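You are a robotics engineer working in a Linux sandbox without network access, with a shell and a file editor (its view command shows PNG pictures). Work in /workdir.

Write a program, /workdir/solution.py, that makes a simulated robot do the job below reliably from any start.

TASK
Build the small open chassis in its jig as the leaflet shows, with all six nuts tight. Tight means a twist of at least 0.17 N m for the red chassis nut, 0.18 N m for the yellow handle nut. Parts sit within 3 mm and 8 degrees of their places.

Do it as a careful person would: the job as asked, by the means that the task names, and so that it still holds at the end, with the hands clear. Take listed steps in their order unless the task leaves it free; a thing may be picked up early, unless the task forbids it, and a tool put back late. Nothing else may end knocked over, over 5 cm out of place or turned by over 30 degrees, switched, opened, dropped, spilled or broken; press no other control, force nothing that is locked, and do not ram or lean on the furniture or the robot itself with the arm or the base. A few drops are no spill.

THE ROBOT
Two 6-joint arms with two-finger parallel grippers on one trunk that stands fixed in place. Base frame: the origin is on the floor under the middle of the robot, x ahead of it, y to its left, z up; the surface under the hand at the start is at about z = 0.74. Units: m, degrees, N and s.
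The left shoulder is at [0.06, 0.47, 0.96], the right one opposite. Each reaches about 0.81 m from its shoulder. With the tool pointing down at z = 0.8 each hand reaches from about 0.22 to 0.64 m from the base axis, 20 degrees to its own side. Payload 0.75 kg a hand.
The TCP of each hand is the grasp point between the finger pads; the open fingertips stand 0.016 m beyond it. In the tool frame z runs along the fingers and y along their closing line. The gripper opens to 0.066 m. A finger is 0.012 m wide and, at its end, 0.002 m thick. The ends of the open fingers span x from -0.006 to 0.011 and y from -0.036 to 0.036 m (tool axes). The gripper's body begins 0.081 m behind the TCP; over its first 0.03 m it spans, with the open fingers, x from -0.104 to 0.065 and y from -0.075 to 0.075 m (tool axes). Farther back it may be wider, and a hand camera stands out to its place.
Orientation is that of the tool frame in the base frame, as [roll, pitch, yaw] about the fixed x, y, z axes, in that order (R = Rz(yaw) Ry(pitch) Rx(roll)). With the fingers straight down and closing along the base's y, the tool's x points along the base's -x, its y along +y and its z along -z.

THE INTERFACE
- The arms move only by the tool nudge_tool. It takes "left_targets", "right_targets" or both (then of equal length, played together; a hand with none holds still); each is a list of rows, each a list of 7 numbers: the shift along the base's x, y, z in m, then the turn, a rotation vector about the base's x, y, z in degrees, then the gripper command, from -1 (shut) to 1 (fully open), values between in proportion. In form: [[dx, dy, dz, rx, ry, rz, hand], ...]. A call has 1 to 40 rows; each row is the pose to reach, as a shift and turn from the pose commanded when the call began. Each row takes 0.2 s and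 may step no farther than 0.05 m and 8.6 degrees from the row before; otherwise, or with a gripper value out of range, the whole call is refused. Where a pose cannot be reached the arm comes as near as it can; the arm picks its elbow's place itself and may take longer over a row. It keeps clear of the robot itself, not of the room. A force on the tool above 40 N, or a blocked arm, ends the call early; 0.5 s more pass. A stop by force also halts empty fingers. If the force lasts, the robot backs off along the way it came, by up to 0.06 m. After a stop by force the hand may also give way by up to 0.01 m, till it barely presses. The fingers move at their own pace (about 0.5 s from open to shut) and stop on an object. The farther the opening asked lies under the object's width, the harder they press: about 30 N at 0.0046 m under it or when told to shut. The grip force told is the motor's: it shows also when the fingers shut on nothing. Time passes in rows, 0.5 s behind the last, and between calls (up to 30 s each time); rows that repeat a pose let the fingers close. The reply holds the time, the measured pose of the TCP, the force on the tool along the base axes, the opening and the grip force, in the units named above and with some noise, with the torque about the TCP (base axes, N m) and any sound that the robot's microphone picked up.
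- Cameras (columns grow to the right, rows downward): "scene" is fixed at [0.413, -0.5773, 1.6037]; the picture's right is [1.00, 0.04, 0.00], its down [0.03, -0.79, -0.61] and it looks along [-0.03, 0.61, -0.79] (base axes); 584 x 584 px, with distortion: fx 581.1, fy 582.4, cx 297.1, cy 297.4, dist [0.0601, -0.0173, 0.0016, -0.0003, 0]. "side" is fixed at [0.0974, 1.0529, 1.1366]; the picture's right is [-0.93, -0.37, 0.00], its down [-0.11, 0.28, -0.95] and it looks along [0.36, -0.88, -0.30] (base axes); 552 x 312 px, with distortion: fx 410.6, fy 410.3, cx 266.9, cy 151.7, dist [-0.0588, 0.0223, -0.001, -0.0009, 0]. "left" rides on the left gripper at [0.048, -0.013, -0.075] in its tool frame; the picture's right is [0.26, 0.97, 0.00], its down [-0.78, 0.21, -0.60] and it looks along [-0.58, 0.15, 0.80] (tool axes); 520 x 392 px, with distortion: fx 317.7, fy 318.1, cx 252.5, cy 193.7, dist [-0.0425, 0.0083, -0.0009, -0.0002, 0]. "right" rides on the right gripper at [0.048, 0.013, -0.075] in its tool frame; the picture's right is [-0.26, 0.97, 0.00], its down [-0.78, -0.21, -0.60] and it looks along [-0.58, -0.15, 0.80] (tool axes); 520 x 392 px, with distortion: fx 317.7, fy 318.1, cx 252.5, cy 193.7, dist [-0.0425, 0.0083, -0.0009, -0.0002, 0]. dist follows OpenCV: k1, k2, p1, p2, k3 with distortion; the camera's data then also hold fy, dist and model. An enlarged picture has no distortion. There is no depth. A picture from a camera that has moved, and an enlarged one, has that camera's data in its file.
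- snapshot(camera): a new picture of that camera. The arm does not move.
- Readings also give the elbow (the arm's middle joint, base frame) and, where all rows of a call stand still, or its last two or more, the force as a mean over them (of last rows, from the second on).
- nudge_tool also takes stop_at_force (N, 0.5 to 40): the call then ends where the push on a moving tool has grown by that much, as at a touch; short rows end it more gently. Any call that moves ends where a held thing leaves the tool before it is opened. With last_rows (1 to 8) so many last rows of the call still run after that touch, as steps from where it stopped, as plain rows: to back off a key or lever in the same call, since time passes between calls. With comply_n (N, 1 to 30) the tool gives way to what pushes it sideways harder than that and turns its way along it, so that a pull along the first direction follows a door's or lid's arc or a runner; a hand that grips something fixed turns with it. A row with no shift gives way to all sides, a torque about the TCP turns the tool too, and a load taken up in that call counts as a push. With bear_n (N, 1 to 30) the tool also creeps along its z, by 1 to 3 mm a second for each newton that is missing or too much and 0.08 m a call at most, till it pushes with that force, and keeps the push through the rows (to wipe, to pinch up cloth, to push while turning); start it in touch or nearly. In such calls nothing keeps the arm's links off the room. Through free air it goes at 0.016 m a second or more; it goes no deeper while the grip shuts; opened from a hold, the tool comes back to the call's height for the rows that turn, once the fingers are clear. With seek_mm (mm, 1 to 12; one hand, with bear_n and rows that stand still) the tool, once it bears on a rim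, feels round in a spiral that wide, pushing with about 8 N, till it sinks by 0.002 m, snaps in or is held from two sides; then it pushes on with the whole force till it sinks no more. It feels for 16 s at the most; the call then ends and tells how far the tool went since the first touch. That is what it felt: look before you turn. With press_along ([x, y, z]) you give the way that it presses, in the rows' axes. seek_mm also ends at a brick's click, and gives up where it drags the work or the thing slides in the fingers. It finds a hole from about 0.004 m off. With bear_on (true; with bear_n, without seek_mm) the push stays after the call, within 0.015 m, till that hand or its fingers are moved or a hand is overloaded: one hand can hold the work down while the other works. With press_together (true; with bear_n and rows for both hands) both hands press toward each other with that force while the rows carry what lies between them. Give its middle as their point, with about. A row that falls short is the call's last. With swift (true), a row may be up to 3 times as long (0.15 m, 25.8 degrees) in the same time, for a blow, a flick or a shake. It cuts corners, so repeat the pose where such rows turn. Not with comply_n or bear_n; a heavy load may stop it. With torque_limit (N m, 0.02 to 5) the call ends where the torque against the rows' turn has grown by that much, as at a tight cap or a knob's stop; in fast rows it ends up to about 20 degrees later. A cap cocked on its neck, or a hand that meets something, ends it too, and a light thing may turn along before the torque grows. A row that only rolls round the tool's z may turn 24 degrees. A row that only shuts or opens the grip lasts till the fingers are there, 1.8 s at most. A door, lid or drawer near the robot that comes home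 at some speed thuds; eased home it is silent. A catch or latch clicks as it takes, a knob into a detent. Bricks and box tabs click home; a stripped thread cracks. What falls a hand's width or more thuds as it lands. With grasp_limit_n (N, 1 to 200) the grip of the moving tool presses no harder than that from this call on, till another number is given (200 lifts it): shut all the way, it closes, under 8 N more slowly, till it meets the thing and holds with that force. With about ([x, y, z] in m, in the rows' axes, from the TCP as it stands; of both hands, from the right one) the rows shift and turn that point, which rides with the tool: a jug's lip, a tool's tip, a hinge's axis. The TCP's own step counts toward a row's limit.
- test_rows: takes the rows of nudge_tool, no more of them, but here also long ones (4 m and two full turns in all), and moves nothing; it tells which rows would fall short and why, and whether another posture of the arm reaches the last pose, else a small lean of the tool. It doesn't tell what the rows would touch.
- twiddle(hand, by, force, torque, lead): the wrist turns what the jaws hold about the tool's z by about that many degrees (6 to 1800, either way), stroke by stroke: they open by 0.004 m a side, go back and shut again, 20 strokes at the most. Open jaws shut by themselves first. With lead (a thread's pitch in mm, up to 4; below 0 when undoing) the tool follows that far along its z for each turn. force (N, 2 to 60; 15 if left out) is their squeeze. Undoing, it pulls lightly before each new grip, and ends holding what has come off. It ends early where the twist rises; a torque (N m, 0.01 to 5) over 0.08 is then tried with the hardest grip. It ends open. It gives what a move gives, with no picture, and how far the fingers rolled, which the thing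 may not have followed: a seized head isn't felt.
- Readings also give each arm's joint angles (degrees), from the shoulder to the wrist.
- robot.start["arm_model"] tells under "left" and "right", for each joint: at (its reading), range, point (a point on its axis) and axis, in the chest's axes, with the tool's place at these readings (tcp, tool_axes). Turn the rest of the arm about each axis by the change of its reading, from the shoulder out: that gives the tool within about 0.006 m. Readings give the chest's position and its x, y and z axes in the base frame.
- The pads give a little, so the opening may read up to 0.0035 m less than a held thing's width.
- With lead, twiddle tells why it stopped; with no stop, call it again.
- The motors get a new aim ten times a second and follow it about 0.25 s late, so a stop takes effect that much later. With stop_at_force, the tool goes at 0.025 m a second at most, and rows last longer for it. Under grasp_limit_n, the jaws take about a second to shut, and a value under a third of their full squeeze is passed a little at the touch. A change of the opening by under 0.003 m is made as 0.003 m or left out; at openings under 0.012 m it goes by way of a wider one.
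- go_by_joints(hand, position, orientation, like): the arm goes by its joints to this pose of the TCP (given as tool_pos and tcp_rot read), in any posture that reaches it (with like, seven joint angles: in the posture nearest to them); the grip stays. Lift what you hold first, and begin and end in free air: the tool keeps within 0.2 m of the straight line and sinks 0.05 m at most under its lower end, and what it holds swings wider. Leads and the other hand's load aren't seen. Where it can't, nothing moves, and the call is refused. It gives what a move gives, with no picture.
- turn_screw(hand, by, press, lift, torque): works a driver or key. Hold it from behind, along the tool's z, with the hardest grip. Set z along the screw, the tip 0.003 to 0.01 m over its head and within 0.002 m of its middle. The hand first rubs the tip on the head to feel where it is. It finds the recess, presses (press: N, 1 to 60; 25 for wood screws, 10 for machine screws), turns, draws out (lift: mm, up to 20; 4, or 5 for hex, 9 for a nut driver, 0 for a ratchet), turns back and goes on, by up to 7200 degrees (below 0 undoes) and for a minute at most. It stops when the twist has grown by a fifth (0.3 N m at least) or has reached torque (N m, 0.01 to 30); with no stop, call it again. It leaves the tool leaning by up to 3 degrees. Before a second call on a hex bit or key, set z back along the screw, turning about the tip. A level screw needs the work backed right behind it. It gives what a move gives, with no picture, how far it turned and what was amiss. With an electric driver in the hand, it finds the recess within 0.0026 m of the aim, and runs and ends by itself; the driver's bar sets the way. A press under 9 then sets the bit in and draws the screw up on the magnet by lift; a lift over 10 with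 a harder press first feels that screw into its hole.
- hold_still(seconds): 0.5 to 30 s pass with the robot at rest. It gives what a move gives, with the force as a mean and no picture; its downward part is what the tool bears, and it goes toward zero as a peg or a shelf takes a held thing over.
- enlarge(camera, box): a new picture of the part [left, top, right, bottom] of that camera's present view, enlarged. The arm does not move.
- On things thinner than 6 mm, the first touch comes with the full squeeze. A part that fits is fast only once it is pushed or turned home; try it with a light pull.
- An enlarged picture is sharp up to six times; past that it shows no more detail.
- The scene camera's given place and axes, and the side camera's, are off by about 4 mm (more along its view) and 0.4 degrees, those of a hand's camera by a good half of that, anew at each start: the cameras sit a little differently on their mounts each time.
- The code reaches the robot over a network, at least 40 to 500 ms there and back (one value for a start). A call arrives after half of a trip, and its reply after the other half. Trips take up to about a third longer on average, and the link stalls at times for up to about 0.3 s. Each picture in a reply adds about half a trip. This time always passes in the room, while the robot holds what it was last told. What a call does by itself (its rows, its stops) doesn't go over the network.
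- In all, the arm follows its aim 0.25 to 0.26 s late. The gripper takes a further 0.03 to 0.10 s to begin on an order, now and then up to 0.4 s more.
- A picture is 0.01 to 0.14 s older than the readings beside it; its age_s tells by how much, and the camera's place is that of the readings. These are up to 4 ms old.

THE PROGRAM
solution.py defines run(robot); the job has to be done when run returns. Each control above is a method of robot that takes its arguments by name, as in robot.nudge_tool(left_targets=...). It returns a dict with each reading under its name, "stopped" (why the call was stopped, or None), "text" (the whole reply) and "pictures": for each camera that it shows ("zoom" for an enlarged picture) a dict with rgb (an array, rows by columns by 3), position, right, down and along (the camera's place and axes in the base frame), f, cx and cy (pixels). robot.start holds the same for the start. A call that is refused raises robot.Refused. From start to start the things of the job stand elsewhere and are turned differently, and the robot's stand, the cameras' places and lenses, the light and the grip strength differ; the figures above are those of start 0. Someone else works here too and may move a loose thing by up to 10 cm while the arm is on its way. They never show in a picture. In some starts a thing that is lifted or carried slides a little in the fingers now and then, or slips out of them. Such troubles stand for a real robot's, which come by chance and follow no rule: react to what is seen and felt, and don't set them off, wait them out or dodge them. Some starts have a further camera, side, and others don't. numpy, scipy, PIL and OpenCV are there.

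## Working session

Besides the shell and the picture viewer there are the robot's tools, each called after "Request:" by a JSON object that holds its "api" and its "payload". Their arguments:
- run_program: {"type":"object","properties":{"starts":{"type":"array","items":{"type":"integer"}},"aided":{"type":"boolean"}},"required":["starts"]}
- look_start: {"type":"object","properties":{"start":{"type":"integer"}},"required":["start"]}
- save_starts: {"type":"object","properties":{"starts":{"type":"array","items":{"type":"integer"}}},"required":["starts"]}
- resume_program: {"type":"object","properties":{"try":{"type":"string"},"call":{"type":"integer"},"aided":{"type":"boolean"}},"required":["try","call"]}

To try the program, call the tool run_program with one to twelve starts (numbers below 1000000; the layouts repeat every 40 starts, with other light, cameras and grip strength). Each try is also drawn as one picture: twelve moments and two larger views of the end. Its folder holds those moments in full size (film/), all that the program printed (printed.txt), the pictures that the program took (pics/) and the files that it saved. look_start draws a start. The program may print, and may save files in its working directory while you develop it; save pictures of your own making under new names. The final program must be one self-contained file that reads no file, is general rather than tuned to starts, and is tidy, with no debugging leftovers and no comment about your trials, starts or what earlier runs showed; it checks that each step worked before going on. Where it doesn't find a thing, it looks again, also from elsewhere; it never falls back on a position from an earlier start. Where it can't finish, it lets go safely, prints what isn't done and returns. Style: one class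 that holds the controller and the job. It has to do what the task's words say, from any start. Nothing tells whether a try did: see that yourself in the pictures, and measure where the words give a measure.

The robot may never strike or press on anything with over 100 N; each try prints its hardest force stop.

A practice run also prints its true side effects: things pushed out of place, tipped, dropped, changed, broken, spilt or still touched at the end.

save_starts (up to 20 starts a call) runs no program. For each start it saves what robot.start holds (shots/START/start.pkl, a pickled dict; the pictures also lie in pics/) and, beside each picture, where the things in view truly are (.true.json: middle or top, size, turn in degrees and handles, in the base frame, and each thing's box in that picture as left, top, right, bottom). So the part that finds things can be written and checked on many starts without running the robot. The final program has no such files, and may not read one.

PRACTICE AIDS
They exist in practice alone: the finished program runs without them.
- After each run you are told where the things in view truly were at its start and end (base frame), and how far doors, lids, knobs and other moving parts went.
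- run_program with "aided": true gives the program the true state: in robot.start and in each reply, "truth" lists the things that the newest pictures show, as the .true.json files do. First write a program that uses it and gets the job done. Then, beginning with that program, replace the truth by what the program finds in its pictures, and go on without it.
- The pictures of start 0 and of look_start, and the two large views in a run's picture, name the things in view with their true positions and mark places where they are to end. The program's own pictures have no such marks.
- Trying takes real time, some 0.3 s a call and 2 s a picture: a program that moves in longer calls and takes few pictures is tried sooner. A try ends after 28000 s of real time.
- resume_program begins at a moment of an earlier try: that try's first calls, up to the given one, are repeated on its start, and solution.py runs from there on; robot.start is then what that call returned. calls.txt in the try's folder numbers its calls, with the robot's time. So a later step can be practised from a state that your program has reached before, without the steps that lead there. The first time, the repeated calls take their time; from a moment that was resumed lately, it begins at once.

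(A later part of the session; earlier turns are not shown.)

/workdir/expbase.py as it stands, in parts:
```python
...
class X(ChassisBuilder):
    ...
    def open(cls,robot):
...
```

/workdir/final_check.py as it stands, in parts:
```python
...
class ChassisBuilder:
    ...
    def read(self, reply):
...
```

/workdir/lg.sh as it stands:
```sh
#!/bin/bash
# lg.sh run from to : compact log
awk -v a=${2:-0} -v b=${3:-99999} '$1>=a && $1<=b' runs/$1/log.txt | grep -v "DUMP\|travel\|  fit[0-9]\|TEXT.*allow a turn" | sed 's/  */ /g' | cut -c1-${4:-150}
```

```bash
cd /workdir && sed -n 1800,2060p final_check.py
```

```text
        self.forget(part)
        guesses = [new_body(part.kind, before) for _ in range(2)]
        for view, guess in zip(views, guesses):
            fit_edges([view], [guess], [(guess, before, lying_doubt(part, 8 * MM, 8 * DEG))], self.masks(), 5 * MM)
        found = [guess for guess in guesses if guess.match > MATCHED]
        for view in views:
            found += self.candidates(view, spots[norm(spots - before[:3, 3] * [1, 1, 0] - EZ * TABLE) < 0.13], False)
        known = len(self.parts)
        self.adopt(found, views, MATCHED + 0.06)
        near = [new for new in self.parts[known:] if new.kind == part.kind and norm((new.pose - before)[:3, 3]) < 12 * MM]
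        if not near:
            self.refute(part)
            raise RuntimeError(f"the {KINDS[part.kind].title} is not where it was")
        self.forget(near[0])
        self.parts.append(part)
        part.pose = min(near[0].pose @ like_turns(part.kind), key=lambda turned: norm(difference(turned, before)[3:]))

    def locate(self, arm, part, start):
        """Measures a loose part and its neighbours with the hand's own camera, and sees which way up a nut lies."""
        view = self.look(arm.hand, box_corners(part), 0.012 + start)
        near = [other for other in self.loose() if other is not part and in_picture(view, project(view, box_corners(other))[0]).any()]
        doubt = lying_doubt(part, 2 * start, 6 * DEG)
        self.fit([view], [(part, doubt)] + [(other, on_table(3 * MM, 3 * DEG)) for other in near], start)
        self.correct(arm, view.eye)
        if KINDS[part.kind].nut:
            flipped = new_body(part.kind, part.pose @ pose(EZ * part.shape.high, rot_x(np.pi)))
            fit_edges([view], [flipped], [(flipped, flipped.pose, doubt)], self.masks(part), start)
            if flipped.match > max(part.match + 0.04, MATCHED):
                part.pose = flipped.pose
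                raise RuntimeError(f"the {KINDS[part.kind].title} lies the other way up")
        if part.match < 0.37:
            raise RuntimeError(f"the hand's camera does not see the {KINDS[part.kind].title}")

    def sight_part(self, arm, part, doubt):
        """Measures the hand's camera against a part that the other hand holds."""
        view = self.look(arm.hand, box_corners(part), doubt + 0.01)
        expected, eyes = view.eye.pose, []
        for shift in (-0.5, 0, 0.5):
            view.eye = Record(pose=expected @ pose(EZ * shift * doubt), q=arm.q)
            aim_roughly(view, part, doubt)
            fit_edges([view], [part], [(view.eye, view.eye.pose, in_space(doubt / 2, 3 * DEG))], start=4 * MM)
            eyes.append(view.eye)
        eye = max(eyes, key=lambda eye: eye.match)
        if eye.match < 0.35:
            raise RuntimeError(f"the {arm.hand} hand's camera does not see the {KINDS[part.kind].title}")
        self.correct(arm, eye)

    def slips(self, arm, before, views):
        """Where the held part fits the views if it has slid or swung in the fingers, or has sunk down its pegs."""
        tips, name = arm.tool @ pose(FINGERTIP), arm.held.kind
        swung = [new_body(name, tips @ pose(np.array([x, 0, z]) * MM, rot_y(tilt * DEG)) @ inverse(tips) @ before)
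                 for x, z, tilt in itertools.product((-16, -8, 0, 8, 16), (-8, 0, 8), (-24, -12, 0, 12, 24))]
        sunk = [new_body(name, before @ pose(EZ * height * MM)) for height in range(-12, 5, 2)]
        for bodies, start in ((swung, 4 * MM), (sunk, MM)):
            for body in bodies:
                fit_edges(views, [body], [(body, body.pose, in_space(4 * MM, 6 * DEG))], self.masks(), start)
        return swung + sunk

    def measure(self, arm, part, goal, thorough=False):
        """Measures a part in or at the hand against the jig and what is built in it, with every camera that sees it.
        Where it is not found at once, or if asked to be thorough, it also tries slips in the fingers."""
        points, before = np.vstack([box_corners(part), box_corners(new_body(part.kind, goal))]), part.pose
        views = [self.look(camera, points, 0.03) for camera in (arm.hand, *self.eyes)]
        self.fit(views, [(part, in_space(2 * MM, 2 * DEG))])
        if arm.held and (thorough or part.match < FOUND):
            part.pose = max([part, *self.slips(arm, before, views)], key=sureness).pose
            self.fit(views, [(part, in_space(2 * MM, 2 * DEG))], 1.1 * MM)
        if part.match < 0.35:
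            part.pose = before
            raise RuntimeError(f"the cameras do not see the {KINDS[part.kind].title} where it should be")
        self.correct(arm, views[0].eye)
        for eye in self.eyes.values():
            eye.doubt = eye.covariance + in_space(0.1 * MM, 0.005 * DEG)

    def seat_for(self, name, nominal):
        """A nominal seat, shifted and turned onto the pegs as they stand."""
        holes = apply(nominal, KINDS[name].holes)
        pegs = [(peg, part) for part in self.placed() for peg in apply(part.pose, KINDS[part.kind].pegs)]
        mates = [min(pegs, key=lambda peg: norm((peg[0] - hole)[:2])) for hole in holes] if name != "foot" else []
        if not mates:
            return nominal
        ends = np.array([peg for peg, _ in mates])
        heading = np.arctan2(*(ends[-1] - ends[0])[1::-1]) if len(ends) > 1 else yaw_of(mates[0][1].pose)
        turn = 0 if KINDS[name].nut else wrap(heading - yaw_of(nominal), np.pi / 2)
        return moved(nominal, np.r_[(ends - holes).mean(0)[:2], 0, 0, 0, turn])

    def home_for(self, name, nominal):
        """Where a part is to end. A second rail is set off like the first, so that their pegs keep their distance."""
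        kind, across = KINDS[name], nominal[:3, 1]
        twins = self.placed(name) if len(kind.holes) > 1 and len(kind.pegs) else []
        return pose(1.3 * across * sum(across @ (twin.pose - self.jig.pose @ twin.place)[:3, 3] for twin in twins)) @ nominal

    @staticmethod
    def height_over(part, seat):
        """How far the higher of the part's holes is over its seat."""
        return apply(part.pose, KINDS[part.kind].holes)[:, 2].max() - seat[2, 3]

    # ------------------------------------------------------------ taking and leaving

    def pick(self, carry):
        arm, part = carry.arm, carry.source.part
        self.park(self.other(arm))
        self.focus, grasp, tips = core_of(part), inverse(part.pose) @ carry.take, pose(FINGERTIP)
        gap, q = carry.width + 2 * carry.source.play, self.joints_to(arm, carry.take)
        postures = sorted(self.viewpoints(arm, self.focus, (0.22, 0.27, 0.33)), key=lambda other: leg_lengths([q, other])[0])
        self.travel(arm, next((other for other in postures[:6] if self.route(arm, other)), hoist(q, CRUISE)[-1]), FULL_GAP)
        self.confirm(arm, part)
        if (clearance(self.hand_bodies(arm, part.pose @ grasp, gap), self.scene(part)) < 0
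                or leeway(self.joints_to(arm, part.pose @ grasp)) < -DEG):
            raise RuntimeError(f"the {KINDS[part.kind].title} cannot be taken as planned")
        self.set_gap(arm, gap)
        self.travel(arm, self.joints_to(arm, backed(part.pose @ grasp, 0.048)))
        self.locate(arm, part, 4 * MM)
        goal = part.pose @ grasp @ tips
        self.move(arm, backed(part.pose @ grasp, 0.033), raised(part.pose @ grasp, 5 * MM), step=0.012)
        self.expect(arm, raised(part.pose @ grasp, 5 * MM), 6 * MM)
        self.settle(arm, tips, goal, 0.02, 1.2 * MM)
        self.dip(arm, tips, goal[2, 3] + 0.5 * MM)
        self.expect(arm, part.pose @ grasp, 6.5 * MM)
        self.seize(carry, grasp)
        self.rise(arm, 0.03)

    def seize(self, carry, grasp):
        """Shuts the fingers on a part; the grasp is the tool's pose as planned, in the part's frame."""
        arm, part = carry.arm, carry.source.part
        self.set_gap(arm, 0, rows=4, grasp_limit_n=200)
        if not carry.width - 4 * MM < arm.gap < carry.width + 3 * MM:
            raise RuntimeError(f"the fingers did not close on the {KINDS[part.kind].title}")
        centred = inverse(arm.tool) @ part.pose
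        centred[1, 3] -= apply(centred, grasp[:3, 3])[1]
        arm.held, arm.grasp, arm.carry = part, centred, carry

    def hand_over(self, giver, carry):
        """Passes the held part to the other hand, whose camera finds it first. The empty hand then backs away."""
        part, taker, grasp = giver.held, carry.arm, inverse(carry.source.where) @ carry.take
        self.travel(giver, carry.source.posture)
        self.set_gap(taker, carry.width + 2 * OPEN_PLAY)
        self.travel(taker, self.joints_to(taker, part.pose @ grasp @ STAND_OFF))
        try:
            for share, doubt in ((0.5, 0.025), (0, 8 * MM)):
                self.sight_part(taker, part, doubt)
                self.close_in(taker, between(part.pose @ grasp, part.pose @ grasp @ STAND_OFF, share), 2 * MM)
            self.seize(carry, grasp)
            giver.held = None
        finally:
            empty, width = (giver, giver.carry.width) if taker.held else (taker, carry.width)
            self.set_gap(empty, width + 2 * OPEN_PLAY, rows=3)
            self.move(empty, empty.tool @ STAND_OFF, step=0.012)

    def deliver(self, arm):
        """Takes the held part to its place, or to a spot on the table; if it is held so that neither can be done, the other
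        hand takes it over."""
        part, rests = arm.held, KINDS[arm.held.kind].rests
        self.park(self.other(arm))
        landing = self.landing(arm, rests[:1])
        arm.carry.tries += 1
        if landing is None and arm.carry.tries < 4:
            self.rise(arm, max(CRUISE - self.lowest(arm, arm.q), 0.01))
            self.measure(arm, part, part.pose, True)
            carry = self.meeting(arm)
            if carry:
                return self.hand_over(arm, carry)
        landing = landing or self.landing(arm, rests)
        if landing is None:
            raise RuntimeError(f"the {KINDS[part.kind].title} cannot be put down anywhere")
        if landing.place is None:
            self.put_down(arm, landing.goal)
        else:
            self.insert(arm, landing.goal)
        if arm.carry.tries == 1:
            self.shun(arm.carry, -1)

    def put_down(self, arm, goal):
        self.travel(arm, self.joints_to(arm, raised(goal, 0.015) @ inverse(arm.grasp)))
        with contextlib.suppress(RuntimeError):
            self.measure(arm, arm.held, goal)
        self.move(arm, raised(goal, 4 * MM) @ inverse(arm.grasp), raised(goal, -1.5 * MM) @ inverse(arm.grasp), step=4 * MM)
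        part = self.release(arm, goal)
        self.locate(arm, part, 4 * MM)

    def insert(self, arm, nominal):
        """Sets the held part over its pegs or pocket, sees that it has entered, and lowers it onto its seat."""
        part, kind = arm.held, KINDS[arm.held.kind]
        self.travel(arm, self.joints_to(arm, raised(nominal, kind.depth + 0.012) @ inverse(arm.grasp)))
        self.measure(arm, part, nominal, arm.carry.tries > 1)
        for attempt, probe in enumerate(PROBES):
            if self.enter(arm, nominal, probe, attempt > 0):
                break
            self.move(arm, raised(arm.tool, 8 * MM), step=4 * MM)
            self.measure(arm, part, nominal, attempt == 1)
        else:
            raise RuntimeError(f"the {kind.title} does not enter its place")
        seat = self.seat_for(part.kind, nominal)
        self.push_home(arm, raised(seat, NUT_RUN - 1.5 * MM) if kind.nut else self.home_for(part.kind, nominal))
        self.release(arm, raised(seat, NUT_RUN - 2 * MM) if kind.nut else seat)
        self.measure(arm, part, seat)
        part.place, part.tight, part.tries = self.place_of(part), False, []
        if part.place is None:
            raise RuntimeError(f"the {kind.title} has not stayed in its place")
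        part.pose = pose([*part.pose[:2, 3], (part.pose if kind.nut else seat)[2, 3]], rot_z(yaw_of(part.pose)))

    def enter(self, arm, nominal, probe, rubbing):
        """Lines the held part up just over its pegs, or by a probe's offset beside them, dips it, and may rub it about on
        their tips. Tells whether it has entered."""
        part, kind = arm.held, KINDS[arm.held.kind]
        for count in range(4):
            tips, before = raised(self.seat_for(part.kind, nominal), kind.depth), part.pose
            self.settle(arm, arm.grasp, pose(probe) @ tips, kind.lever, 0.35 * MM)
            if count and norm(difference(part.pose, before) * [1, 1, 1, 0.1, 0.1, 0.1]) < 3 * MM:
                break
            self.measure(arm, part, nominal)
        for depth in (3 * MM, 5 * MM):
            self.dip(arm, arm.grasp, tips[2, 3] - depth)
            self.measure(arm, part, nominal)
            if not -ENTERED < self.height_over(part, tips) < -0.4 * MM:
                break
        if rubbing and self.height_over(part, tips) > -ENTERED:
            self.wriggle(arm, arm.grasp, raised(tips, -5 * MM), kind.lever, 2 * MM)
            self.measure(arm, part, nominal)
        return self.height_over(part, tips) < -ENTERED

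    def push_home(self, arm, home):
        """Slides the held part down its pegs; where it catches, it is wriggled and pressed ever harder."""
        part, kind = arm.held, KINDS[arm.held.kind]
        for attempt in range(6):
            height, effort = self.height_over(part, home), min(attempt, 3) * MM
            if height > 1.2 * MM:
                if attempt:
                    self.wriggle(arm, arm.grasp, raised(home, height - 2 * MM - effort), kind.lever, effort)
                self.move(arm, raised(home, -1.5 * MM - effort) @ inverse(arm.grasp), step=6 * MM)
                self.measure(arm, part, home)
            if self.height_over(part, home) <= 1.2 * MM + 0.3 * effort:
                return
        raise RuntimeError(f"the {kind.title} does not go down onto its seat")

    def release(self, arm, where):
        """Lets go of the held part, which is to stay where it is said to be, and lifts the hand off it."""
        part, arm.held = arm.held, None
        part.pose, self.focus = where, where[:3, 3]
        self.set_gap(arm, arm.carry.width + 2 * RELEASE_PLAY, rows=3)
        self.withdraw(arm)
        return part


    # ------------------------------------------------------------ turning nuts

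    @staticmethod
    def nut_tools(centre, lean, yaws):
        """Tool poses round a nut whose underside is at the centre; an upright tool only rolls from one to the next."""
        pad = np.array([3.5 * np.sin(lean), 0, 13]) * MM
        return [pose(centre + EZ * NUT_GRIP - turn @ pad, turn) for turn in (tool_turn(yaw, lean) for yaw in yaws)]

    def best_strokes(self, nut):
        """The hand, the lean and the clockwise run of yaws for turning a nut: from one of its flats to the next if that
        can be, then with room to spare, without raising the shoulder, and as long as can be. What has failed counts for less.
        A stretched arm jitters, so the long strokes of an upright hand need a well bent elbow."""
        seat, scene, step = (self.jig.pose @ nut.place)[:3, 3], self.scene(nut), 2 * DEG
        gap, yaws, best = KINDS[nut.kind].holds[0].width + 7 * MM, -step * np.arange(180), Record(worth=10 * DEG, arm=None)
        for arm, lean in itertools.product(self.arms.values(), np.array([0, *range(10, 61, 5)]) * DEG):
            tools = self.nut_tools(seat + EZ * 3 * MM, lean, yaws)
            q = np.array([self.joints_to(arm, tool) for tool in tools])
```

```bash
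cd /workdir && sed -n 2060,2300p final_check.py; cat e10.py; cat expbase.py | head -120
```

```text
            q = np.array([self.joints_to(arm, tool) for tool in tools])
            q_above = self.rough_joints(arm, np.array([backed(tool, 0.035) for tool in tools]))
            elbow = np.minimum(q[:, 2] - (33 if lean else 46) * DEG, q_above[:, 2] - 26 * DEG)
            room, change = np.minimum(leeway(q) - 2 * DEG, elbow / 3) / DEG * MM, q - np.roll(q, 1, 0)
            room[np.abs(change).max(1) > 3 * step] = 0
            for k in np.nonzero(room > 0)[0]:
                room[k] = min(room[k], clearance(self.hand_bodies(arm, tools[k], gap), scene) - 2 * MM)
            for margin, sinking in itertools.product(np.array([0, 1, 2, 3]) * MM, (True, False)):
                tight = np.nonzero(np.tile((room <= margin) | sinking & (change[:, 1] < -0.01 * DEG), 2))[0]
                k = np.diff(tight).argmax()
                span = (tight[k + 1] - tight[k] - 2) * step
                worth = min(span, FLAT) + margin / MM * 0.8 * DEG + 0.02 * span - 0.05 * lean + 3 * DEG * sinking
                worth -= 8 * DEG * nut.tries.count((arm.hand, lean))
                if worth > best.worth:
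                    best = Record(worth=worth, arm=arm, lean=lean, gap=gap, start=-step * (tight[k] + 1), span=span)
        if best.arm is None:
            raise RuntimeError(f"no hand can turn the {KINDS[nut.kind].title}")
        spare = best.span % FLAT if best.span > FLAT else 0
        best.start, best.span = best.start - spare / 2, best.span - spare
        best.lead = PITCH * max(best.span, FLAT) / (2 * np.pi)
        return best

    def swing(self, strokes, centre, first, last, learn=0.0):
        """Turns the hand about a nut from one angle of the stroke to another; tells the twist felt against it.
        While the fingers grip, the shoulder bears down on the nut, lest the hand's jitter lift a foot out of its pocket."""
        arm, swift = strokes.arm, bool(strokes.lean == 0 and abs(last - first) > 2 * FLAT)
        angles = first + np.sign(last - first) * paced(abs(last - first), (21 if swift else 7.6) * DEG)
        path = [self.joints_to(arm, tool) + BEARING * (arm.grip == -1)
                for tool in self.nut_tools(centre, strokes.lean, strokes.start - angles)]
        self.follow(arm, path + path[-1:], learn=learn, swift=swift)
        return arm.torque[2]

    def let_go(self, strokes):
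        """Opens the fingers from a nut, still half bearing on it."""
        strokes.arm.grip = grip_for(strokes.gap)
        self.play(strokes.arm, [strokes.arm.aim - BEARING / 2] * 2)

    def swing_back(self, strokes, centre):
        self.let_go(strokes)
        self.swing(strokes, centre, strokes.span, 0, learn=0.2)
        self.close_in(strokes.arm, *self.nut_tools(centre, strokes.lean, [strokes.start]), 3.5 * MM)

    def line_up(self, strokes, nut, angle):
        """Measures the nut and brings the open fingers round it, at an angle of the stroke."""
        self.measure(strokes.arm, nut, self.jig.pose @ nut.place)
        self.close_in(strokes.arm, *self.nut_tools(nut.pose[:3, 3], strokes.lean, [strokes.start - angle]), 2.2 * MM)

    def nut_height(self, nut):
        return nut.pose[2, 3] - (self.jig.pose @ nut.place)[2, 3]

    def run_down(self, strokes, nut):
        """Spins a nut down its thread with a light grip till it is nearly seated or sinks no more."""
        stalls = 0
        while stalls < 3:
            height = self.nut_height(nut)
            count = int(min(height - 0.6 * len(nut.tries) * MM, 2 * MM) / strokes.lead)
            if count < 1:
                return
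            for _ in range(count):
                self.set_gap(strokes.arm, 0, rows=1, grasp_limit_n=RUNNING_GRIP)
                self.swing(strokes, nut.pose[:3, 3], 0, strokes.span)
                if strokes.arm.gap < 0.75 * KINDS[nut.kind].holds[0].width:
                    raise RuntimeError(f"the fingers have slipped off the {KINDS[nut.kind].title}")
                nut.pose = raised(nut.pose, -0.8 * strokes.lead)
                self.swing_back(strokes, nut.pose[:3, 3])
            self.line_up(strokes, nut, 0)
            if height - self.nut_height(nut) < 0.3 * count * strokes.lead:
                if self.nut_height(nut) < SEATED:
                    return
                stalls += 1
                self.shake_down(strokes, nut)

    def shake_down(self, strokes, nut):
        """Wriggles a nut while bearing on it, so that it finds its thread, and a lifted foot its pocket."""
        arm, centre = strokes.arm, pose(nut.pose[:3, 3])
        self.set_gap(arm, 0, rows=3, grasp_limit_n=200)
        self.wriggle(arm, inverse(arm.tool) @ centre, raised(centre, -5 * MM), 0.05, 4 * MM)
        self.let_go(strokes)
        self.line_up(strokes, nut, 0)

    def pull_tight(self, strokes, nut):
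        """Turns a nut on in small steps with the hardest grip, till the twist beyond the joints' friction is ample,
        or the nut forces the fingers apart, or it has held against several strokes. Tells whether it came to that."""
        arm, centre, held = strokes.arm, nut.pose[:3, 3], 0
        steps = list(itertools.pairwise(np.linspace(0, strokes.span, int(strokes.span / (7.6 * DEG)) + 2)))
        friction = max(self.swing(strokes, centre, first, last) for first, last in steps[:6])
        self.swing(strokes, centre, steps[:6][-1][1], 0)
        for _ in range(int((max(self.nut_height(nut), 0) + 0.8 * MM) / PITCH * 2 * np.pi / strokes.span) + 1):
            self.set_gap(arm, 0, rows=3, grasp_limit_n=200)
            least, most = arm.gap, 0
            for first, last in steps:
                twist = self.swing(strokes, centre, first, last) - friction
                least, most = min(least, arm.gap), max(most, twist)
                if twist > AMPLE_TWIST or (twist > FELT_TWIST and arm.gap > least + 0.6 * MM):
                    return True
                if arm.gap < 0.8 * KINDS[nut.kind].holds[0].width:
                    return False
            held += most > FELT_TWIST
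            if held == 4:
                return True
            nut.pose = raised(nut.pose, -np.clip(self.nut_height(nut), 0, 0.8 * strokes.lead))
            centre = nut.pose[:3, 3]
            self.swing_back(strokes, centre)
        return False

    def tighten(self, nut):
        """Comes down on the nut in mid stroke, where there is most room, rehearses the stroke, and turns the nut tight."""
        strokes, seat = self.best_strokes(nut), self.jig.pose @ nut.place
        arm, self.focus, middle = strokes.arm, seat[:3, 3], strokes.span / 2
        nut.tries = nut.tries + [(arm.hand, strokes.lean)]
        self.park(self.other(arm))
        tool = self.nut_tools(nut.pose[:3, 3], strokes.lean, [strokes.start - middle])[0]
        self.travel(arm, self.joints_to(arm, backed(tool, 0.035)), strokes.gap)
        self.line_up(strokes, nut, middle)
        for first, last in itertools.pairwise((middle, 0, strokes.span, 0)):
            self.swing(strokes, nut.pose[:3, 3], first, last, learn=0.3)
        self.line_up(strokes, nut, 0)
        self.run_down(strokes, nut)
        resisted = self.pull_tight(strokes, nut)
        self.let_go(strokes)
        self.withdraw(arm)
        self.measure(arm, nut, seat)
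        nut.tight = resisted and self.nut_height(nut) < min(0.7 + 0.5 * len(nut.tries), 2.5) * MM
        if not nut.tight:
            raise RuntimeError(f"the {KINDS[nut.kind].title} has not come tight")
    # ------------------------------------------------------------ the leaflet's steps

    def prepare(self):
        """Finds the jig and the leaflet, measures cameras and arms against the jig, and finds the parts."""
        for arm in self.arms.values():
            self.take_aim(arm)
            self.calibrate_mount(arm)
        for k, camera in itertools.product(range(4), self.eyes):
            for arm in self.arms.values():
                arm.parking = self.parkings(arm)[k]
                self.follow(arm, sweep([arm.q, arm.parking]), learn=0.2)
            self.jig = self.find_jig(camera)
            if self.jig.match > MATCHED:
                break
        else:
            raise RuntimeError("the jig is not in sight")
        self.leaflet = new_body("leaflet", self.jig.pose @ pose([0.12, 0, 0]))
        self.calibrate_eyes()
        self.find_leaflet()
        for arm in self.arms.values():
            self.calibrate_arm(arm)
            self.park(arm)
        self.survey()
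        self.prepared = True

    def take_stock(self):
        """After a setback: frees and lifts the hands, and looks at what has become of the parts."""
        focus = self.focus
        for arm in self.arms.values():
            if arm.held and not self.holds(arm):
                focus = arm.tool[:3, 3]
                self.forget(arm.held)
                arm.held = None
        for arm in self.arms.values():
            if not arm.held and arm.grip < -0.99:
                self.set_gap(arm, arm.gap + 2 * OPEN_PLAY, rows=3)
            if self.lowest(arm, arm.q) < CRUISE - 0.01:
                self.rise(arm, CRUISE - self.lowest(arm, arm.q))
        if not any(arm.held for arm in self.arms.values()):
            self.survey(focus)

    def inspect(self, name):
        """Ends a step of the leaflet: with the hands out of the way, the fixed cameras must show the topmost parts in place."""
        for arm in self.arms.values():
            self.park(arm)
        self.inspected.add(name)
        self.focus, count, topmost = self.jig.pose[:3, 3], len(self.parts), self.topmost()
        self.doubt_parts(topmost, [self.look(camera, [box_corners(part) for part in topmost]) for camera in self.eyes])
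        if len(self.parts) < count:
            raise RuntimeError("a part is no longer in its place")

    def next_step(self):
        """Does what comes next by the leaflet, and tells whether there was anything to do."""
        holders = [arm for arm in self.arms.values() if arm.held]
        slack = [part for part in self.placed() if KINDS[part.kind].nut and not part.tight]
        name = next((name for name in KINDS if self.open_places(name) or name not in self.inspected), None)
        if holders:
            self.deliver(holders[0])
        elif slack:
            self.tighten(slack[0])
        elif name and not self.open_places(name):
            self.inspect(name)
        elif name and not self.loose(name):
            raise RuntimeError(f"a {KINDS[name].title} is not to be found")
        elif name:
            carry = self.plan(name)
            self.shun(carry, 1)
            self.pick(carry)
        return bool(holders or slack or name)

    def build(self):
        """Works through the steps, taking stock after each setback, and ends with free hands."""
        idle, done = 0, 0
        while idle < 24:
            try:
                if not self.prepared:
                    self.prepare()
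                elif self.upset:
                    self.take_stock()
                elif not self.next_step():
                    break
                self.upset = False
            except (RuntimeError, ValueError, self.robot.Refused) as setback:
                self.report(setback)
                self.upset = True
            progress = sum(1 + part.tight for part in self.placed())
            idle, done = (0, progress) if progress > done else (idle + 1, done)
        self.leave()

    def report(self, setback):
        print(f"Setback: {setback}")

    def leave(self):
        """Puts down what is still held, takes the hands away, and says what is not done."""
        for arm in self.arms.values():
            try:
                if arm.held:
                    arm.carry.tries = 3
                    self.deliver(arm)
                if self.prepared:
                    self.park(arm)
            except (RuntimeError, ValueError, self.robot.Refused) as setback:
                self.report(setback)
        undone = [f"{len(self.open_places(name))} x {kind.title} not in place" for name, kind in KINDS.items() if self.open_places(name)]
        undone += [f"{KINDS[part.kind].title} not tight" for part in self.placed() if KINDS[part.kind].nut and not part.tight]
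        print("Not done: " + "; ".join(undone) if undone else "The chassis is built and its six nuts are tight.")


def run(robot):
    ChassisBuilder(robot).build()
def run(robot):
    go(robot,MAXSET=20,TMAX=7000)
import traceback, copy
def f1(v): return '['+' '.join('%.1f'%x for x in np.ravel(v))+']'
class Stop(Exception): pass
class X(ChassisBuilder):
    ncall=0; told=[]; nfit=0; save=True; now=0; nset=0; truth=[]; until=None; MAXSET=8; recheck=False; TMAX=4700; checked=[]
    def say(s,*a): log(f'{s.ncall:4d} {s.now:5.0f}s',*a)
    def read(s,r):
        super().read(r); s.now=r['time_s']
        if s.save:
            with open('replies.pkl','ab') as f: pickle.dump((s.ncall,{k:v for k,v in r.items() if k not in('pictures','truth','arm_model')}),f)
        if s.ncall and r['stopped']: s.say('STOPPED',r['stopped'][:300])
        new=[l[:200] for l in r.get('text','').split('\n') if not l.startswith(('left_','right_','time_s','chest','moved','held still')) and (l[:14] not in s.told or 'ound' in l or 'heard' in l)]
        if new and s.ncall: s.say('TEXT',new); s.told=s.told+[l[:14] for l in new]
    def call(s,name,**a):
        if s.now>s.TMAX: raise Stop()
        s.ncall+=1; return super().call(name,**a)
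    def look(s,*a,**k):
        s.ncall+=1; return super().look(*a,**k)
    def rel(s,p,ref=None):
        ref=s.jig.pose if ref is None else ref
        return f1(difference(p,ref)*U6)
    def fit(s,views,movers,start=3*MM):
        b=[m.pose for m,_ in movers]; e=[v.eye.pose for v in views]; t=time.process_time()
        sets=super().fit(views,movers,start); s.nfit+=1
        if movers:
            m=movers[0][0]
            s.say(f'    fit{s.nfit} {m.kind} m={m.match:.2f} n={m.seen:.0f} d',s.rel(m.pose,b[0]),'sd',f1(np.sqrt(np.diag(m.covariance))*U6),'eyes',[round(float(v.eye.match),2) for v in views],s.rel(views[0].eye.pose,e[0]),f'{time.process_time()-t:.1f}s')
        if s.save: tile([overlay(v,sets) for v in views],3,f'fit{s.nfit:03d}.jpg')
        return sets
    def measure(s,a,part,goal,thorough=False):
        s.flush()
        r=super().measure(a,part,goal,thorough)
        d=difference(part.pose,goal); d[5]=wrap(yaw_of(part.pose)-yaw_of(goal),2*np.pi/KINDS[part.kind].turns)
        d[3:5]=(goal[:3,:3]@np.cross(EZ,goal[:3,:3].T@part.pose[:3,2]))[:2]
        s.say('   measured',part.kind,f1(d*U6),'F',f1(a.force),'gap %.1f'%(a.gap*1e3)); return r
    def settle(s,a,f,g,*x,**k):
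        n=s.ncall; super().settle(a,f,g,*x,**k); s.say('    settle',s.ncall-n,'q3 %.0f'%(a.q[2]/DEG),s.rel(a.tool@f,g))
    def travel(s,a,goal,gap=None):
        t=time.process_time(); super().travel(a,goal,gap); s.say('  travel',a.hand,f1(goal/DEG),f1((a.q-goal)/DEG),f'{time.process_time()-t:.1f}s')
    def plan(s,name):
        t=time.process_time(); c=super().plan(name)
        s.say('PLAN',name,c.arm.hand,'cost %.1f'%c.cost,'w',c.width*1e3,'tip',f1(apply(c.grasp,FINGERTIP)*1e3),'lean %.0f'%(np.arccos(-c.grasp[2,2])/DEG),'from',s.rel(c.source.where),'to',s.rel(c.target.where),'relay' if c.target.place is None else '',f'{time.process_time()-t:.1f}s'); return c
    def pick(s,c):
        super().pick(c); s.say(' picked gap %.1f'%(c.arm.gap*1e3),'sq',c.arm.squeeze,'tips in part',f1(apply(inverse(c.arm.grasp),FINGERTIP)*1e3))
    def deliver(s,a):
        p=a.held; super().deliver(a); s.say('DELIVERED',p.kind,s.rel(p.pose),p.place is not None)
    def best_strokes(s,n):
        b=super().best_strokes(n); s.say('STROKES',b.arm.hand,'lean %.0f'%(b.lean/DEG),round(b.start/DEG),round(b.span/DEG)); return b
    felt=[]
    def flush(s):
        if s.felt: s.say('     felt',' '.join(s.felt)); s.felt=[]
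    def swing(s,st,c,a,b,**k):
        z=apply(st.arm.tool,EZ*13*MM)[2]; t=super().swing(st,c,a,b,**k); z1=apply(st.arm.tool,EZ*13*MM)[2]
        if b>a: s.felt=s.felt+['%.1f/%.0f'%(st.arm.gap*1e3,t*100)+('(%.0f%+.1f)'%((z-c[2]-NUT_GRIP)*1e3,(z1-z)*1e3) if st.arm.grip<-0.99 else '')]
        if b<a and len(s.felt)>3 and s.pulling: s.flush()
        return t
    def let_go(s,st):
        z=apply(st.arm.tool,PAD)[2]; super().let_go(st); s.felt=s.felt+['o%.0f'%((apply(st.arm.tool,PAD)[2]-z)*1e3)]
    pulling=False
    def pull_tight(s,st,n):
        s.flush(); s.pulling=True
        try: r=super().pull_tight(st,n)
        finally: s.pulling=False; s.flush()
        s.say('   PULLED',r); return r
    def tighten(s,n):
        super().tighten(n); s.say('TIGHT',n.kind,s.rel(n.pose))
    def survey(s,focus=None):
        t=time.process_time(); super().survey(focus)
        s.say('SURVEY',None if focus is None else f1(focus*1e3),'missing',{n:s.missing(n) for n in KINDS if s.missing(n)},f'{time.process_time()-t:.0f}s')
        s.say('   ',' '.join(f"{p.kind}{'*' if p.place is not None else ''}{f1(np.r_[difference(p.pose,s.jig.pose)[:3]*1e3,tilt_of(p.pose)/DEG])}" for p in s.parts))
    def report(s,e):
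        tb=traceback.extract_tb(e.__traceback__)
        s.say('SETBACK',repr(e)[:300],'<',' '.join(f'{f.name}:{f.lineno}' for f in tb[1:] if f.name not in('call','read'))); s.nset+=1
        print(f'{s.ncall} {s.now:.0f}s',str(e)[:150])
        if s.nset>s.MAXSET: raise Stop()
    def next_step(s):
        s.dump()
        for k in ('red','yellow'):
            if s.recheck and k not in s.checked and not s.open_places(k) and all(p.tight for p in s.placed(k)):
                s.checked=s.checked+[k]; s.say('RECHECK',k)
                for p in sorted(s.placed(k),key=lambda p:s.remoteness(p.place))[-2 if k=='red' else -1:]: p.tight=False; p.tries=[]
        if s.until and not s.open_places(s.until) and all(p.tight for p in s.placed() if KINDS[p.kind].nut): raise Stop()
        return super().next_step()
    def take_stock(s):
        s.dump(); super().take_stock()
    def dump(s):
        try: s.call('hold_still',seconds=0.5)
        except RuntimeError as e: s.say('dump',e)
        d={k:v for k,v in s.__dict__.items() if k not in('robot','nset','until','MAXSET')}
        for a in s.arms.values():
            if a.carry:
                for st in (a.carry.source,a.carry.target): st.scene=st.tools=st.reach=st.known=None
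        for l in s.lenses.values(): l.rgb=l.rgb[...,:0]
        with open(f'state_{s.ncall}_{s.now:.1f}_{s.arms["left"].q[0]/DEG:.0f}.pkl','wb') as f:
            p=pickle.Pickler(f); ids={id(v):('shape',k) for k,v in SHAPES.items()}
            ids.update({id(pl):('place',n,k) for n,kind in KINDS.items() for k,pl in enumerate(kind.places)})
            p.persistent_id=lambda o: ids.get(id(o)); p.dump(d)
        s.say('DUMP')
    @classmethod
    def load(cls,robot,path):
        s=cls.__new__(cls); u=pickle.Unpickler(open(path,'rb'))
        u.persistent_load=lambda k: SHAPES[k[1]] if k[0]=='shape' else KINDS[k[1]].places[k[2]]
        s.__dict__.update(u.load()); s.robot=robot
        s.inspected=getattr(s,"inspected",{n for n in KINDS if not s.open_places(n)})
        s.refuted=getattr(s,"refuted",[])
        return s
    @classmethod
    def open(cls,robot):
        t=robot.start['time_s']
        if t<1: return cls(robot)
        c=sorted(glob.glob('/workdir/runs/*/state_*_*_*.pkl'),key=lambda f:abs(float(f.split('_')[-2])-t))
        best=None
        for f in c[:6]:
            s=cls.load(robot,f); q=[a.q for a in s.arms.values()]; ChassisBuilder.read(s,robot.start)
            e=max(np.abs(a.q-b).max() for a,b in zip(s.arms.values(),q))/DEG+abs(float(f.split('_')[-2])-t)
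            if best is None or e<best[0]: best=(e,s,f)
        log('RESUMED',best[2],best[0]); return best[1]
def go(robot,cls=None,**k):
    s=(cls or X).open(robot); s.__dict__.update(k)
    try: s.build()
```

```bash
cd /workdir && ./lg.sh 041_start71 1230 1520 260 | cut -c1-420 | tail -50
```

```text
1261 2014s picked gap 21.5 sq 32.8 tips in part [1.0 0.6 7.3]
1267 2025s measured red [0.1 -0.3 26.4 -0.4 -0.2 0.5] F [0.7 1.7 5.0] gap 21.5
1279 2039s settle 12 q3 95 [0.6 0.8 5.3 -0.5 -0.1 0.4]
1282 2039s measured red [0.6 0.3 17.6 -0.7 -0.1 0.5] F [-3.3 -4.0 -0.8] gap 21.5
1293 2052s settle 11 q3 95 [0.6 0.9 5.1 -0.7 -0.2 0.5]
1297 2054s measured red [-0.5 -0.8 9.7 -1.1 0.5 0.4] F [-4.3 -5.9 2.9] gap 21.5
1301 2056s measured red [0.5 0.4 -0.3 -0.3 0.1 0.3] F [5.3 7.4 4.2] gap 21.5
1306 2061s measured red [0.2 0.5 6.2 -0.3 0.0 -0.1] F [0.5 0.7 -6.8] gap 30.3
1306 2061s DELIVERED red [-59.9 -89.8 68.8 -0.0 0.0 29.9] True
1307 2064s STROKES right lean 0 -148 315
1311 2069s measured red [0.3 0.1 6.2 -0.2 -0.0 -0.6] F [1.3 2.0 4.9] gap 30.3
1315 2086s felt C1[1.0,0.1,35.2] 30.3/5
1318 2086s measured red [0.3 0.0 6.2 -0.1 0.0 -0.6] F [-6.0 -7.6 1.2] gap 30.3
1326 2112s felt 22.9/9(-1-0.9) o-2 22.9/8(-0-0.8) o-3
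1329 2112s measured red [-0.1 0.1 4.5 -0.0 0.2 -0.7] F [10.3 13.1 -4.0] gap 31.1
1337 2139s felt 22.9/2(-1-1.5) o-1 22.2/-2(-1-1.2) o-1
1340 2139s measured red [-0.1 0.1 2.7 0.1 0.0 -1.5] F [6.2 8.6 -5.5] gap 31.4
1348 2165s felt 21.8/7(-0-1.7) o-1 21.8/7(0-1.1) o-1
1351 2165s measured red [-0.1 0.1 0.9 0.1 0.0 -2.4] F [5.0 5.8 -4.6] gap 30.7
1358 2176s felt 30.7/5 30.7/4 30.7/3 30.7/0 30.7/-7 30.7/-1
1396 2224s felt 21.1/6(-1-0.0) 21.1/9(-1-0.1) 21.1/5(-1+0.0) 21.1/-1(-1-0.0) 21.1/5(-1-0.1) 21.1/-1(-1-0.0) 21.1/12(-1-0.0) 21.1/9(-1-0.0) 21.1/9(-1-0.1) 21.1/13(-1-0.2) 21.1/13(-1-0.0) 21.1/12(-1+0.0) 21.1/10(-1-0.0) 21.1/-4(-1-0.0) 21.1/1(-1-0.1) 21.1/-2(-1-
1396 2224s PULLED True
1398 2227s felt o-1
1401 2227s measured red [-0.1 0.1 0.2 -0.2 0.0 -3.1] F [0.6 0.3 -7.9] gap 31.1
1401 2227s TIGHT red [-60.2 -89.8 62.7 -0.2 0.1 26.9]
1405 2237s INSPECT red 2 0.73 0.70 0.72 0.71 0.71 0.72 0.70 0.72
1406 2239s PLAN carrier right cost 2.4 w 18.000000000000004 tip [-20.0 0.0 4.6] lean 25 from [30.4 -220.5 -0.0 -0.0 -0.0 63.1] to [0.0 35.0 42.6 0.0 0.0 0.0] 0.2s
1415 2256s settle 1 q3 112 [0.4 0.2 4.7 -0.8 -0.9 -0.1]
1418 2262s picked gap 17.0 sq 32.7 tips in part [-20.9 -0.3 5.6]
1424 2273s measured carrier [1.5 2.3 22.7 -0.4 -0.3 0.1] F [-0.5 0.1 2.9] gap 17.0
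1432 2283s settle 8 q3 47 [0.7 1.0 3.3 -0.3 -0.5 -0.0]
1435 2283s measured carrier [0.3 0.3 13.3 -0.6 -0.6 0.1] F [6.3 12.5 -2.3] gap 17.0
1437 2286s settle 2 q3 48 [0.5 1.0 3.8 -0.6 -0.7 -0.1]
1441 2288s measured carrier [-0.3 -1.0 7.6 -0.9 -0.5 0.2] F [-7.1 -15.8 1.7] gap 17.0
1445 2291s measured carrier [0.2 0.1 0.7 -0.4 -0.3 -0.1] F [-1.1 -0.3 4.3] gap 17.0
1450 2295s measured carrier [0.4 1.0 0.3 -0.3 -0.0 -0.3] F [1.5 2.0 -7.0] gap 24.1
1450 2295s DELIVERED carrier [0.2 35.1 42.6 -0.0 0.0 -0.0] True
1451 2298s SETBACK RuntimeError('a board carrier is not to be found') < next_step:2405 next_step:2248
1466 2369s SURVEY [433.5 49.2 782.5] missing {} 65s
1466 2369s handle[171.5 -416.8 -0.0 0.0] yellow[42.0 -373.3 -0.0 0.0] upright[22.3 140.1 0.0 0.0] upright[-28.7 415.2 0.0 0.0] yellow[-96.1 -486.5 -0.0 0.0] foot*[60.2 90.2 8.3 0.0] foot*[59.8 -89.9 8.3 0.0] foot*[-60.0 90.3 8.2 0.0] foot*[-59.9 -89.1 8.2 0.0]
1467 2382s PLAN carrier right cost 1.0 w 18.000000000000004 tip [0.0 -0.0 9.5] lean 180 from [-138.9 -267.8 17.4 -123.1 -120.8 9.6] to [-138.9 -267.8 17.4 -123.1 -120.8 9.6] relay 0.1s
1470 2387s SETBACK RuntimeError('the board carrier is not where it was') < next_step:2405 next_step:2252 pick:2366 pick:1906 confirm:1812
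1475 2395s SURVEY [294.1 -252.6 752.9] missing {} 1s
1475 2395s handle[171.5 -416.8 -0.0 0.0] yellow[42.0 -373.3 -0.0 0.0] upright[22.3 140.1 0.0 0.0] upright[-28.7 415.2 0.0 0.0] yellow[-96.1 -486.5 -0.0 0.0] foot*[60.2 90.2 8.3 0.0] foot*[59.8 -89.9 8.3 0.0] foot*[-60.0 90.3 8.2 0.0] foot*[-59.9 -89.1 8.2 0.0]
1476 2398s PLAN carrier right cost 1.7 w 18.000000000000004 tip [-30.0 0.0 2.9] lean 5 from [-140.9 -282.6 -0.0 -0.0 -0.0 89.0] to [-0.0 -35.0 42.5 0.0 0.0 0.0] 0.4s
1485 2413s settle 2 q3 138 [4.1 1.7 4.6 0.3 -1.1 -0.2]
1488 2419s picked gap 17.0 sq 33.1 tips in part [-29.6 -0.1 4.2]
1494 2431s measured carrier [0.1 -0.9 24.0 -1.0 -0.7 -0.5] F [2.3 2.0 3.2] gap 17.0
1509 2448s settle 15 q3 61 [0.7 0.6 3.8 -1.1 -0.6 0.1]
1512 2448s measured carrier [0.5 -0.2 13.3 -1.0 -0.6 -0.1] F [5.6 8.2 -6.4] gap 17.0
```

```bash
cd /workdir && python3 -m pyflakes final_check.py 2>&1 | head; python3 - <<'E'
import ast,re,collections
src=open('/workdir/final_check.py').read()
t=ast.parse(src)
words=collections.Counter(re.findall(r'[A-Za-z_]\w*',src))
names=set()
for n in ast.walk(t):
    if isinstance(n,(ast.FunctionDef,ast.ClassDef)): names.add(n.name)
    if isinstance(n,ast.Name) and isinstance(n.ctx,ast.Store): names.add(n.id)
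    if isinstance(n,ast.keyword) and n.arg: names.add(n.arg)
    if isinstance(n,ast.Attribute) and isinstance(n.ctx,ast.Store): names.add(n.attr)
print('once:',[n for n in sorted(names) if words[n]==1])
# unused locals / args
for f in ast.walk(t):
    if isinstance(f,ast.FunctionDef):
        st={n.id for n in ast.walk(f) if isinstance(n,ast.Name) and isinstance(n.ctx,ast.Store)}|{a.arg for a in f.args.args}
        ld={n.id for n in ast.walk(f) if isinstance(n,ast.Name) and isinstance(n.ctx,ast.Load)}
        u=st-ld-{'_','self'}
        if u: print(f.name,u)
L=[len(l) for l in src.split('\n')]
print(max(L),sum(l>130 for l in L),sum(l>120 for l in L))
E
cat smoke.py | head -40; python3 --version
```

```text
python3.13: No module named pyflakes
once: ['EY', 'PAD', '__init__', 'default', 'force', 'keepdims', 'orientation', 'return_index', 'squeeze']
137 7 69
from dbg import *
st=pickle.load(open('shots/10/start.pkl','rb'))
class Fake:
    class Refused(Exception): pass
    def enlarge(s,camera,box):
        p=dict(st['pictures'].get(camera,st['pictures']['scene'])); h,w=p['rgb'].shape[:2]
        K=np.array([[p['f'],0,p['cx']],[0,p['f'],p['cy']],[0,0,1]]); k=w/(box[2]-box[0])
        N=np.array([[p['f']*k,0,(p['cx']-box[0])*k],[0,p['f']*k,(p['cy']-box[1])*k],[0,0,1]])
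        p['rgb']=cv2.undistort(p['rgb'],K,np.array(p['dist']),None,N); p['f'],p['cx'],p['cy']=N[0,0],N[0,2],N[1,2]
        if camera in HANDS:
            a=s.x.arms[camera]; c=a.shoulder@forward(a.q)@a.given_mount
            p['position'],p['right'],p['down'],p['along']=c[:3,3],*c[:3,:3].T
        return dict(pictures=dict(zoom=p))
def fake(call):
    s=state('036_start170',call); s.robot=Fake(); s.robot.x=s; s.save=False
    def play(arm,aims,**k): arm.q=arm.aim=aims[-1]; s.update_tool(arm)
    def follow(arm,path,**k): play(arm,path)
    s.follow=follow; s.play=play; s.call=lambda *a,**k:None
    return s
def attempt(f,*a):
    try: f(*a)
    except RuntimeError as e: print('RuntimeError',e)
if __name__=='__main__':
    s=fake(65); s.parts=[p for p in s.parts if p.kind!='red']
    for a in s.arms.values(): a.held=None
    n=[0]; old=s.overlook
    def over(*a):
        n[0]+=1
        if n[0]>1: raise RuntimeError('enough '+str([(p.kind,p.place is not None) for p in s.parts]))
        return old(*a)
    s.overlook=over
    attempt(s.survey); n[0]=0; attempt(s.survey,s.jig.pose[:3,3])
    s=fake(1186); attempt(s.deliver,s.arms['right'])
    s=fake(1169); attempt(s.locate,s.arms['right'],s.loose('red')[0],4*MM); attempt(s.pick,s.plan('red')); attempt(s.inspect,'red')
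    s.overlook=over; n[0]=0; attempt(s.survey,s.jig.pose[:3,3])
Python 3.13.15
```

```bash
cd /workdir && cp -r src src_old7 && cat ed.py && grep -n "EY\b\|PAD\b" devtools.py expbase.py dbg.py smoke*.py | head && grep -h "cannot be put down" runs/0[34]*/printed.txt | head; head -30 devtools.py; cat smoke2.py
```

```text
def P(f): return '/workdir/src/'+f+('' if f.endswith('.py') else '.py')
def sub(f,a,b,cnt=1):
    s=open(P(f)).read(); assert a in s,(f,a); open(P(f),'w').write(s.replace(a,b,cnt))
def cut(f,a,b,new):
    s=open(P(f)).read(); i=s.index(a); j=s.index(b,i) if b else len(s); open(P(f),'w').write(s[:i]+new+s[j:])
expbase.py:58:        z=apply(st.arm.tool,PAD)[2]; super().let_go(st); s.felt=s.felt+['o%.0f'%((apply(st.arm.tool,PAD)[2]-z)*1e3)]
expbase.py:69:        s.say('SURVEY',None if focus is None else f1(focus*1e3),'missing',{n:s.missing(n) for n in KINDS if s.missing(n)},f'{time.process_time()-t:.0f}s')
import pickle,glob,sys,time,json,os
sys.path.insert(0,'/workdir')
from util import tile, plot
np.set_printoptions(precision=2,suppress=True,linewidth=200)
U6=np.array([1e3]*3+[1/DEG]*3)
def undist(p):
    if p.get('dist') is None: return p
    K=np.array([[p['f'],0,p['cx']],[0,p['fy'],p['cy']],[0,0,1]]); K2=K.copy(); K2[1,1]=p['f']
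    q=dict(p); q['rgb']=cv2.undistort(p['rgb'],K,np.array(p['dist']),None,K2); q['dist']=None; return q
def overlay(view,sets,k=1):
    im=cv2.resize(view.rgb,None,fx=k,fy=k,interpolation=cv2.INTER_CUBIC)
    for s in sets:
        if s.view is not view: continue
        px=(project(view,apply(s.body.pose,s.local))[0]+0.5)*k-0.5
        for p,t in zip(px,getattr(s,'trust',np.ones(len(px)))):
            cv2.circle(im,(int(round(p[0]*16)),int(round(p[1]*16))),10,(0,255,0) if t>0.4 else (255,0,255),-1,cv2.LINE_AA,4)
    return im
NAMES={'chassis foot':'foot','long black rail':'long','black cross rail':'cross','silver upright':'upright','blue board carrier':'carrier','orange carrying handle':'handle','red chassis nut':'red','yellow handle nut':'yellow'}
def true_bodies(things):
    return [new_body(NAMES[t['name']],pose([*t['centre'][:2],0.74],rot_z(t['yaw']*DEG))) for t in things if t['name'] in NAMES]
_logf=[None]
def log(*a):
    if _logf[0] is None: _logf[0]=open('log.txt','w')
    print(*a,file=_logf[0],flush=True)
import smoke
from smoke import *
import json
for k in map(int,sys.argv[1:]):
    smoke.st=st=pickle.load(open(f'shots/{k}/start.pkl','rb')); r=Fake(); r.start=st; X.save=False; X.say=lambda *a:None
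    s=X(r); r.x=s; s.jig=s.find_jig('scene'); s.leaflet=new_body("leaflet", s.jig.pose @ pose([0.12, 0, 0])); s.calibrate_eyes(); s.find_leaflet()
    def over(*a): raise RuntimeError()
    s.overlook=over; t=time.process_time()
    try: s.survey()
    except RuntimeError: pass
    print(k,'%.2f'%s.jig.match,{n:s.missing(n) for n in KINDS if s.missing(n)},'%.0fs'%(time.process_time()-t),[round(p.worth,2) for p in s.loose('red')])
```

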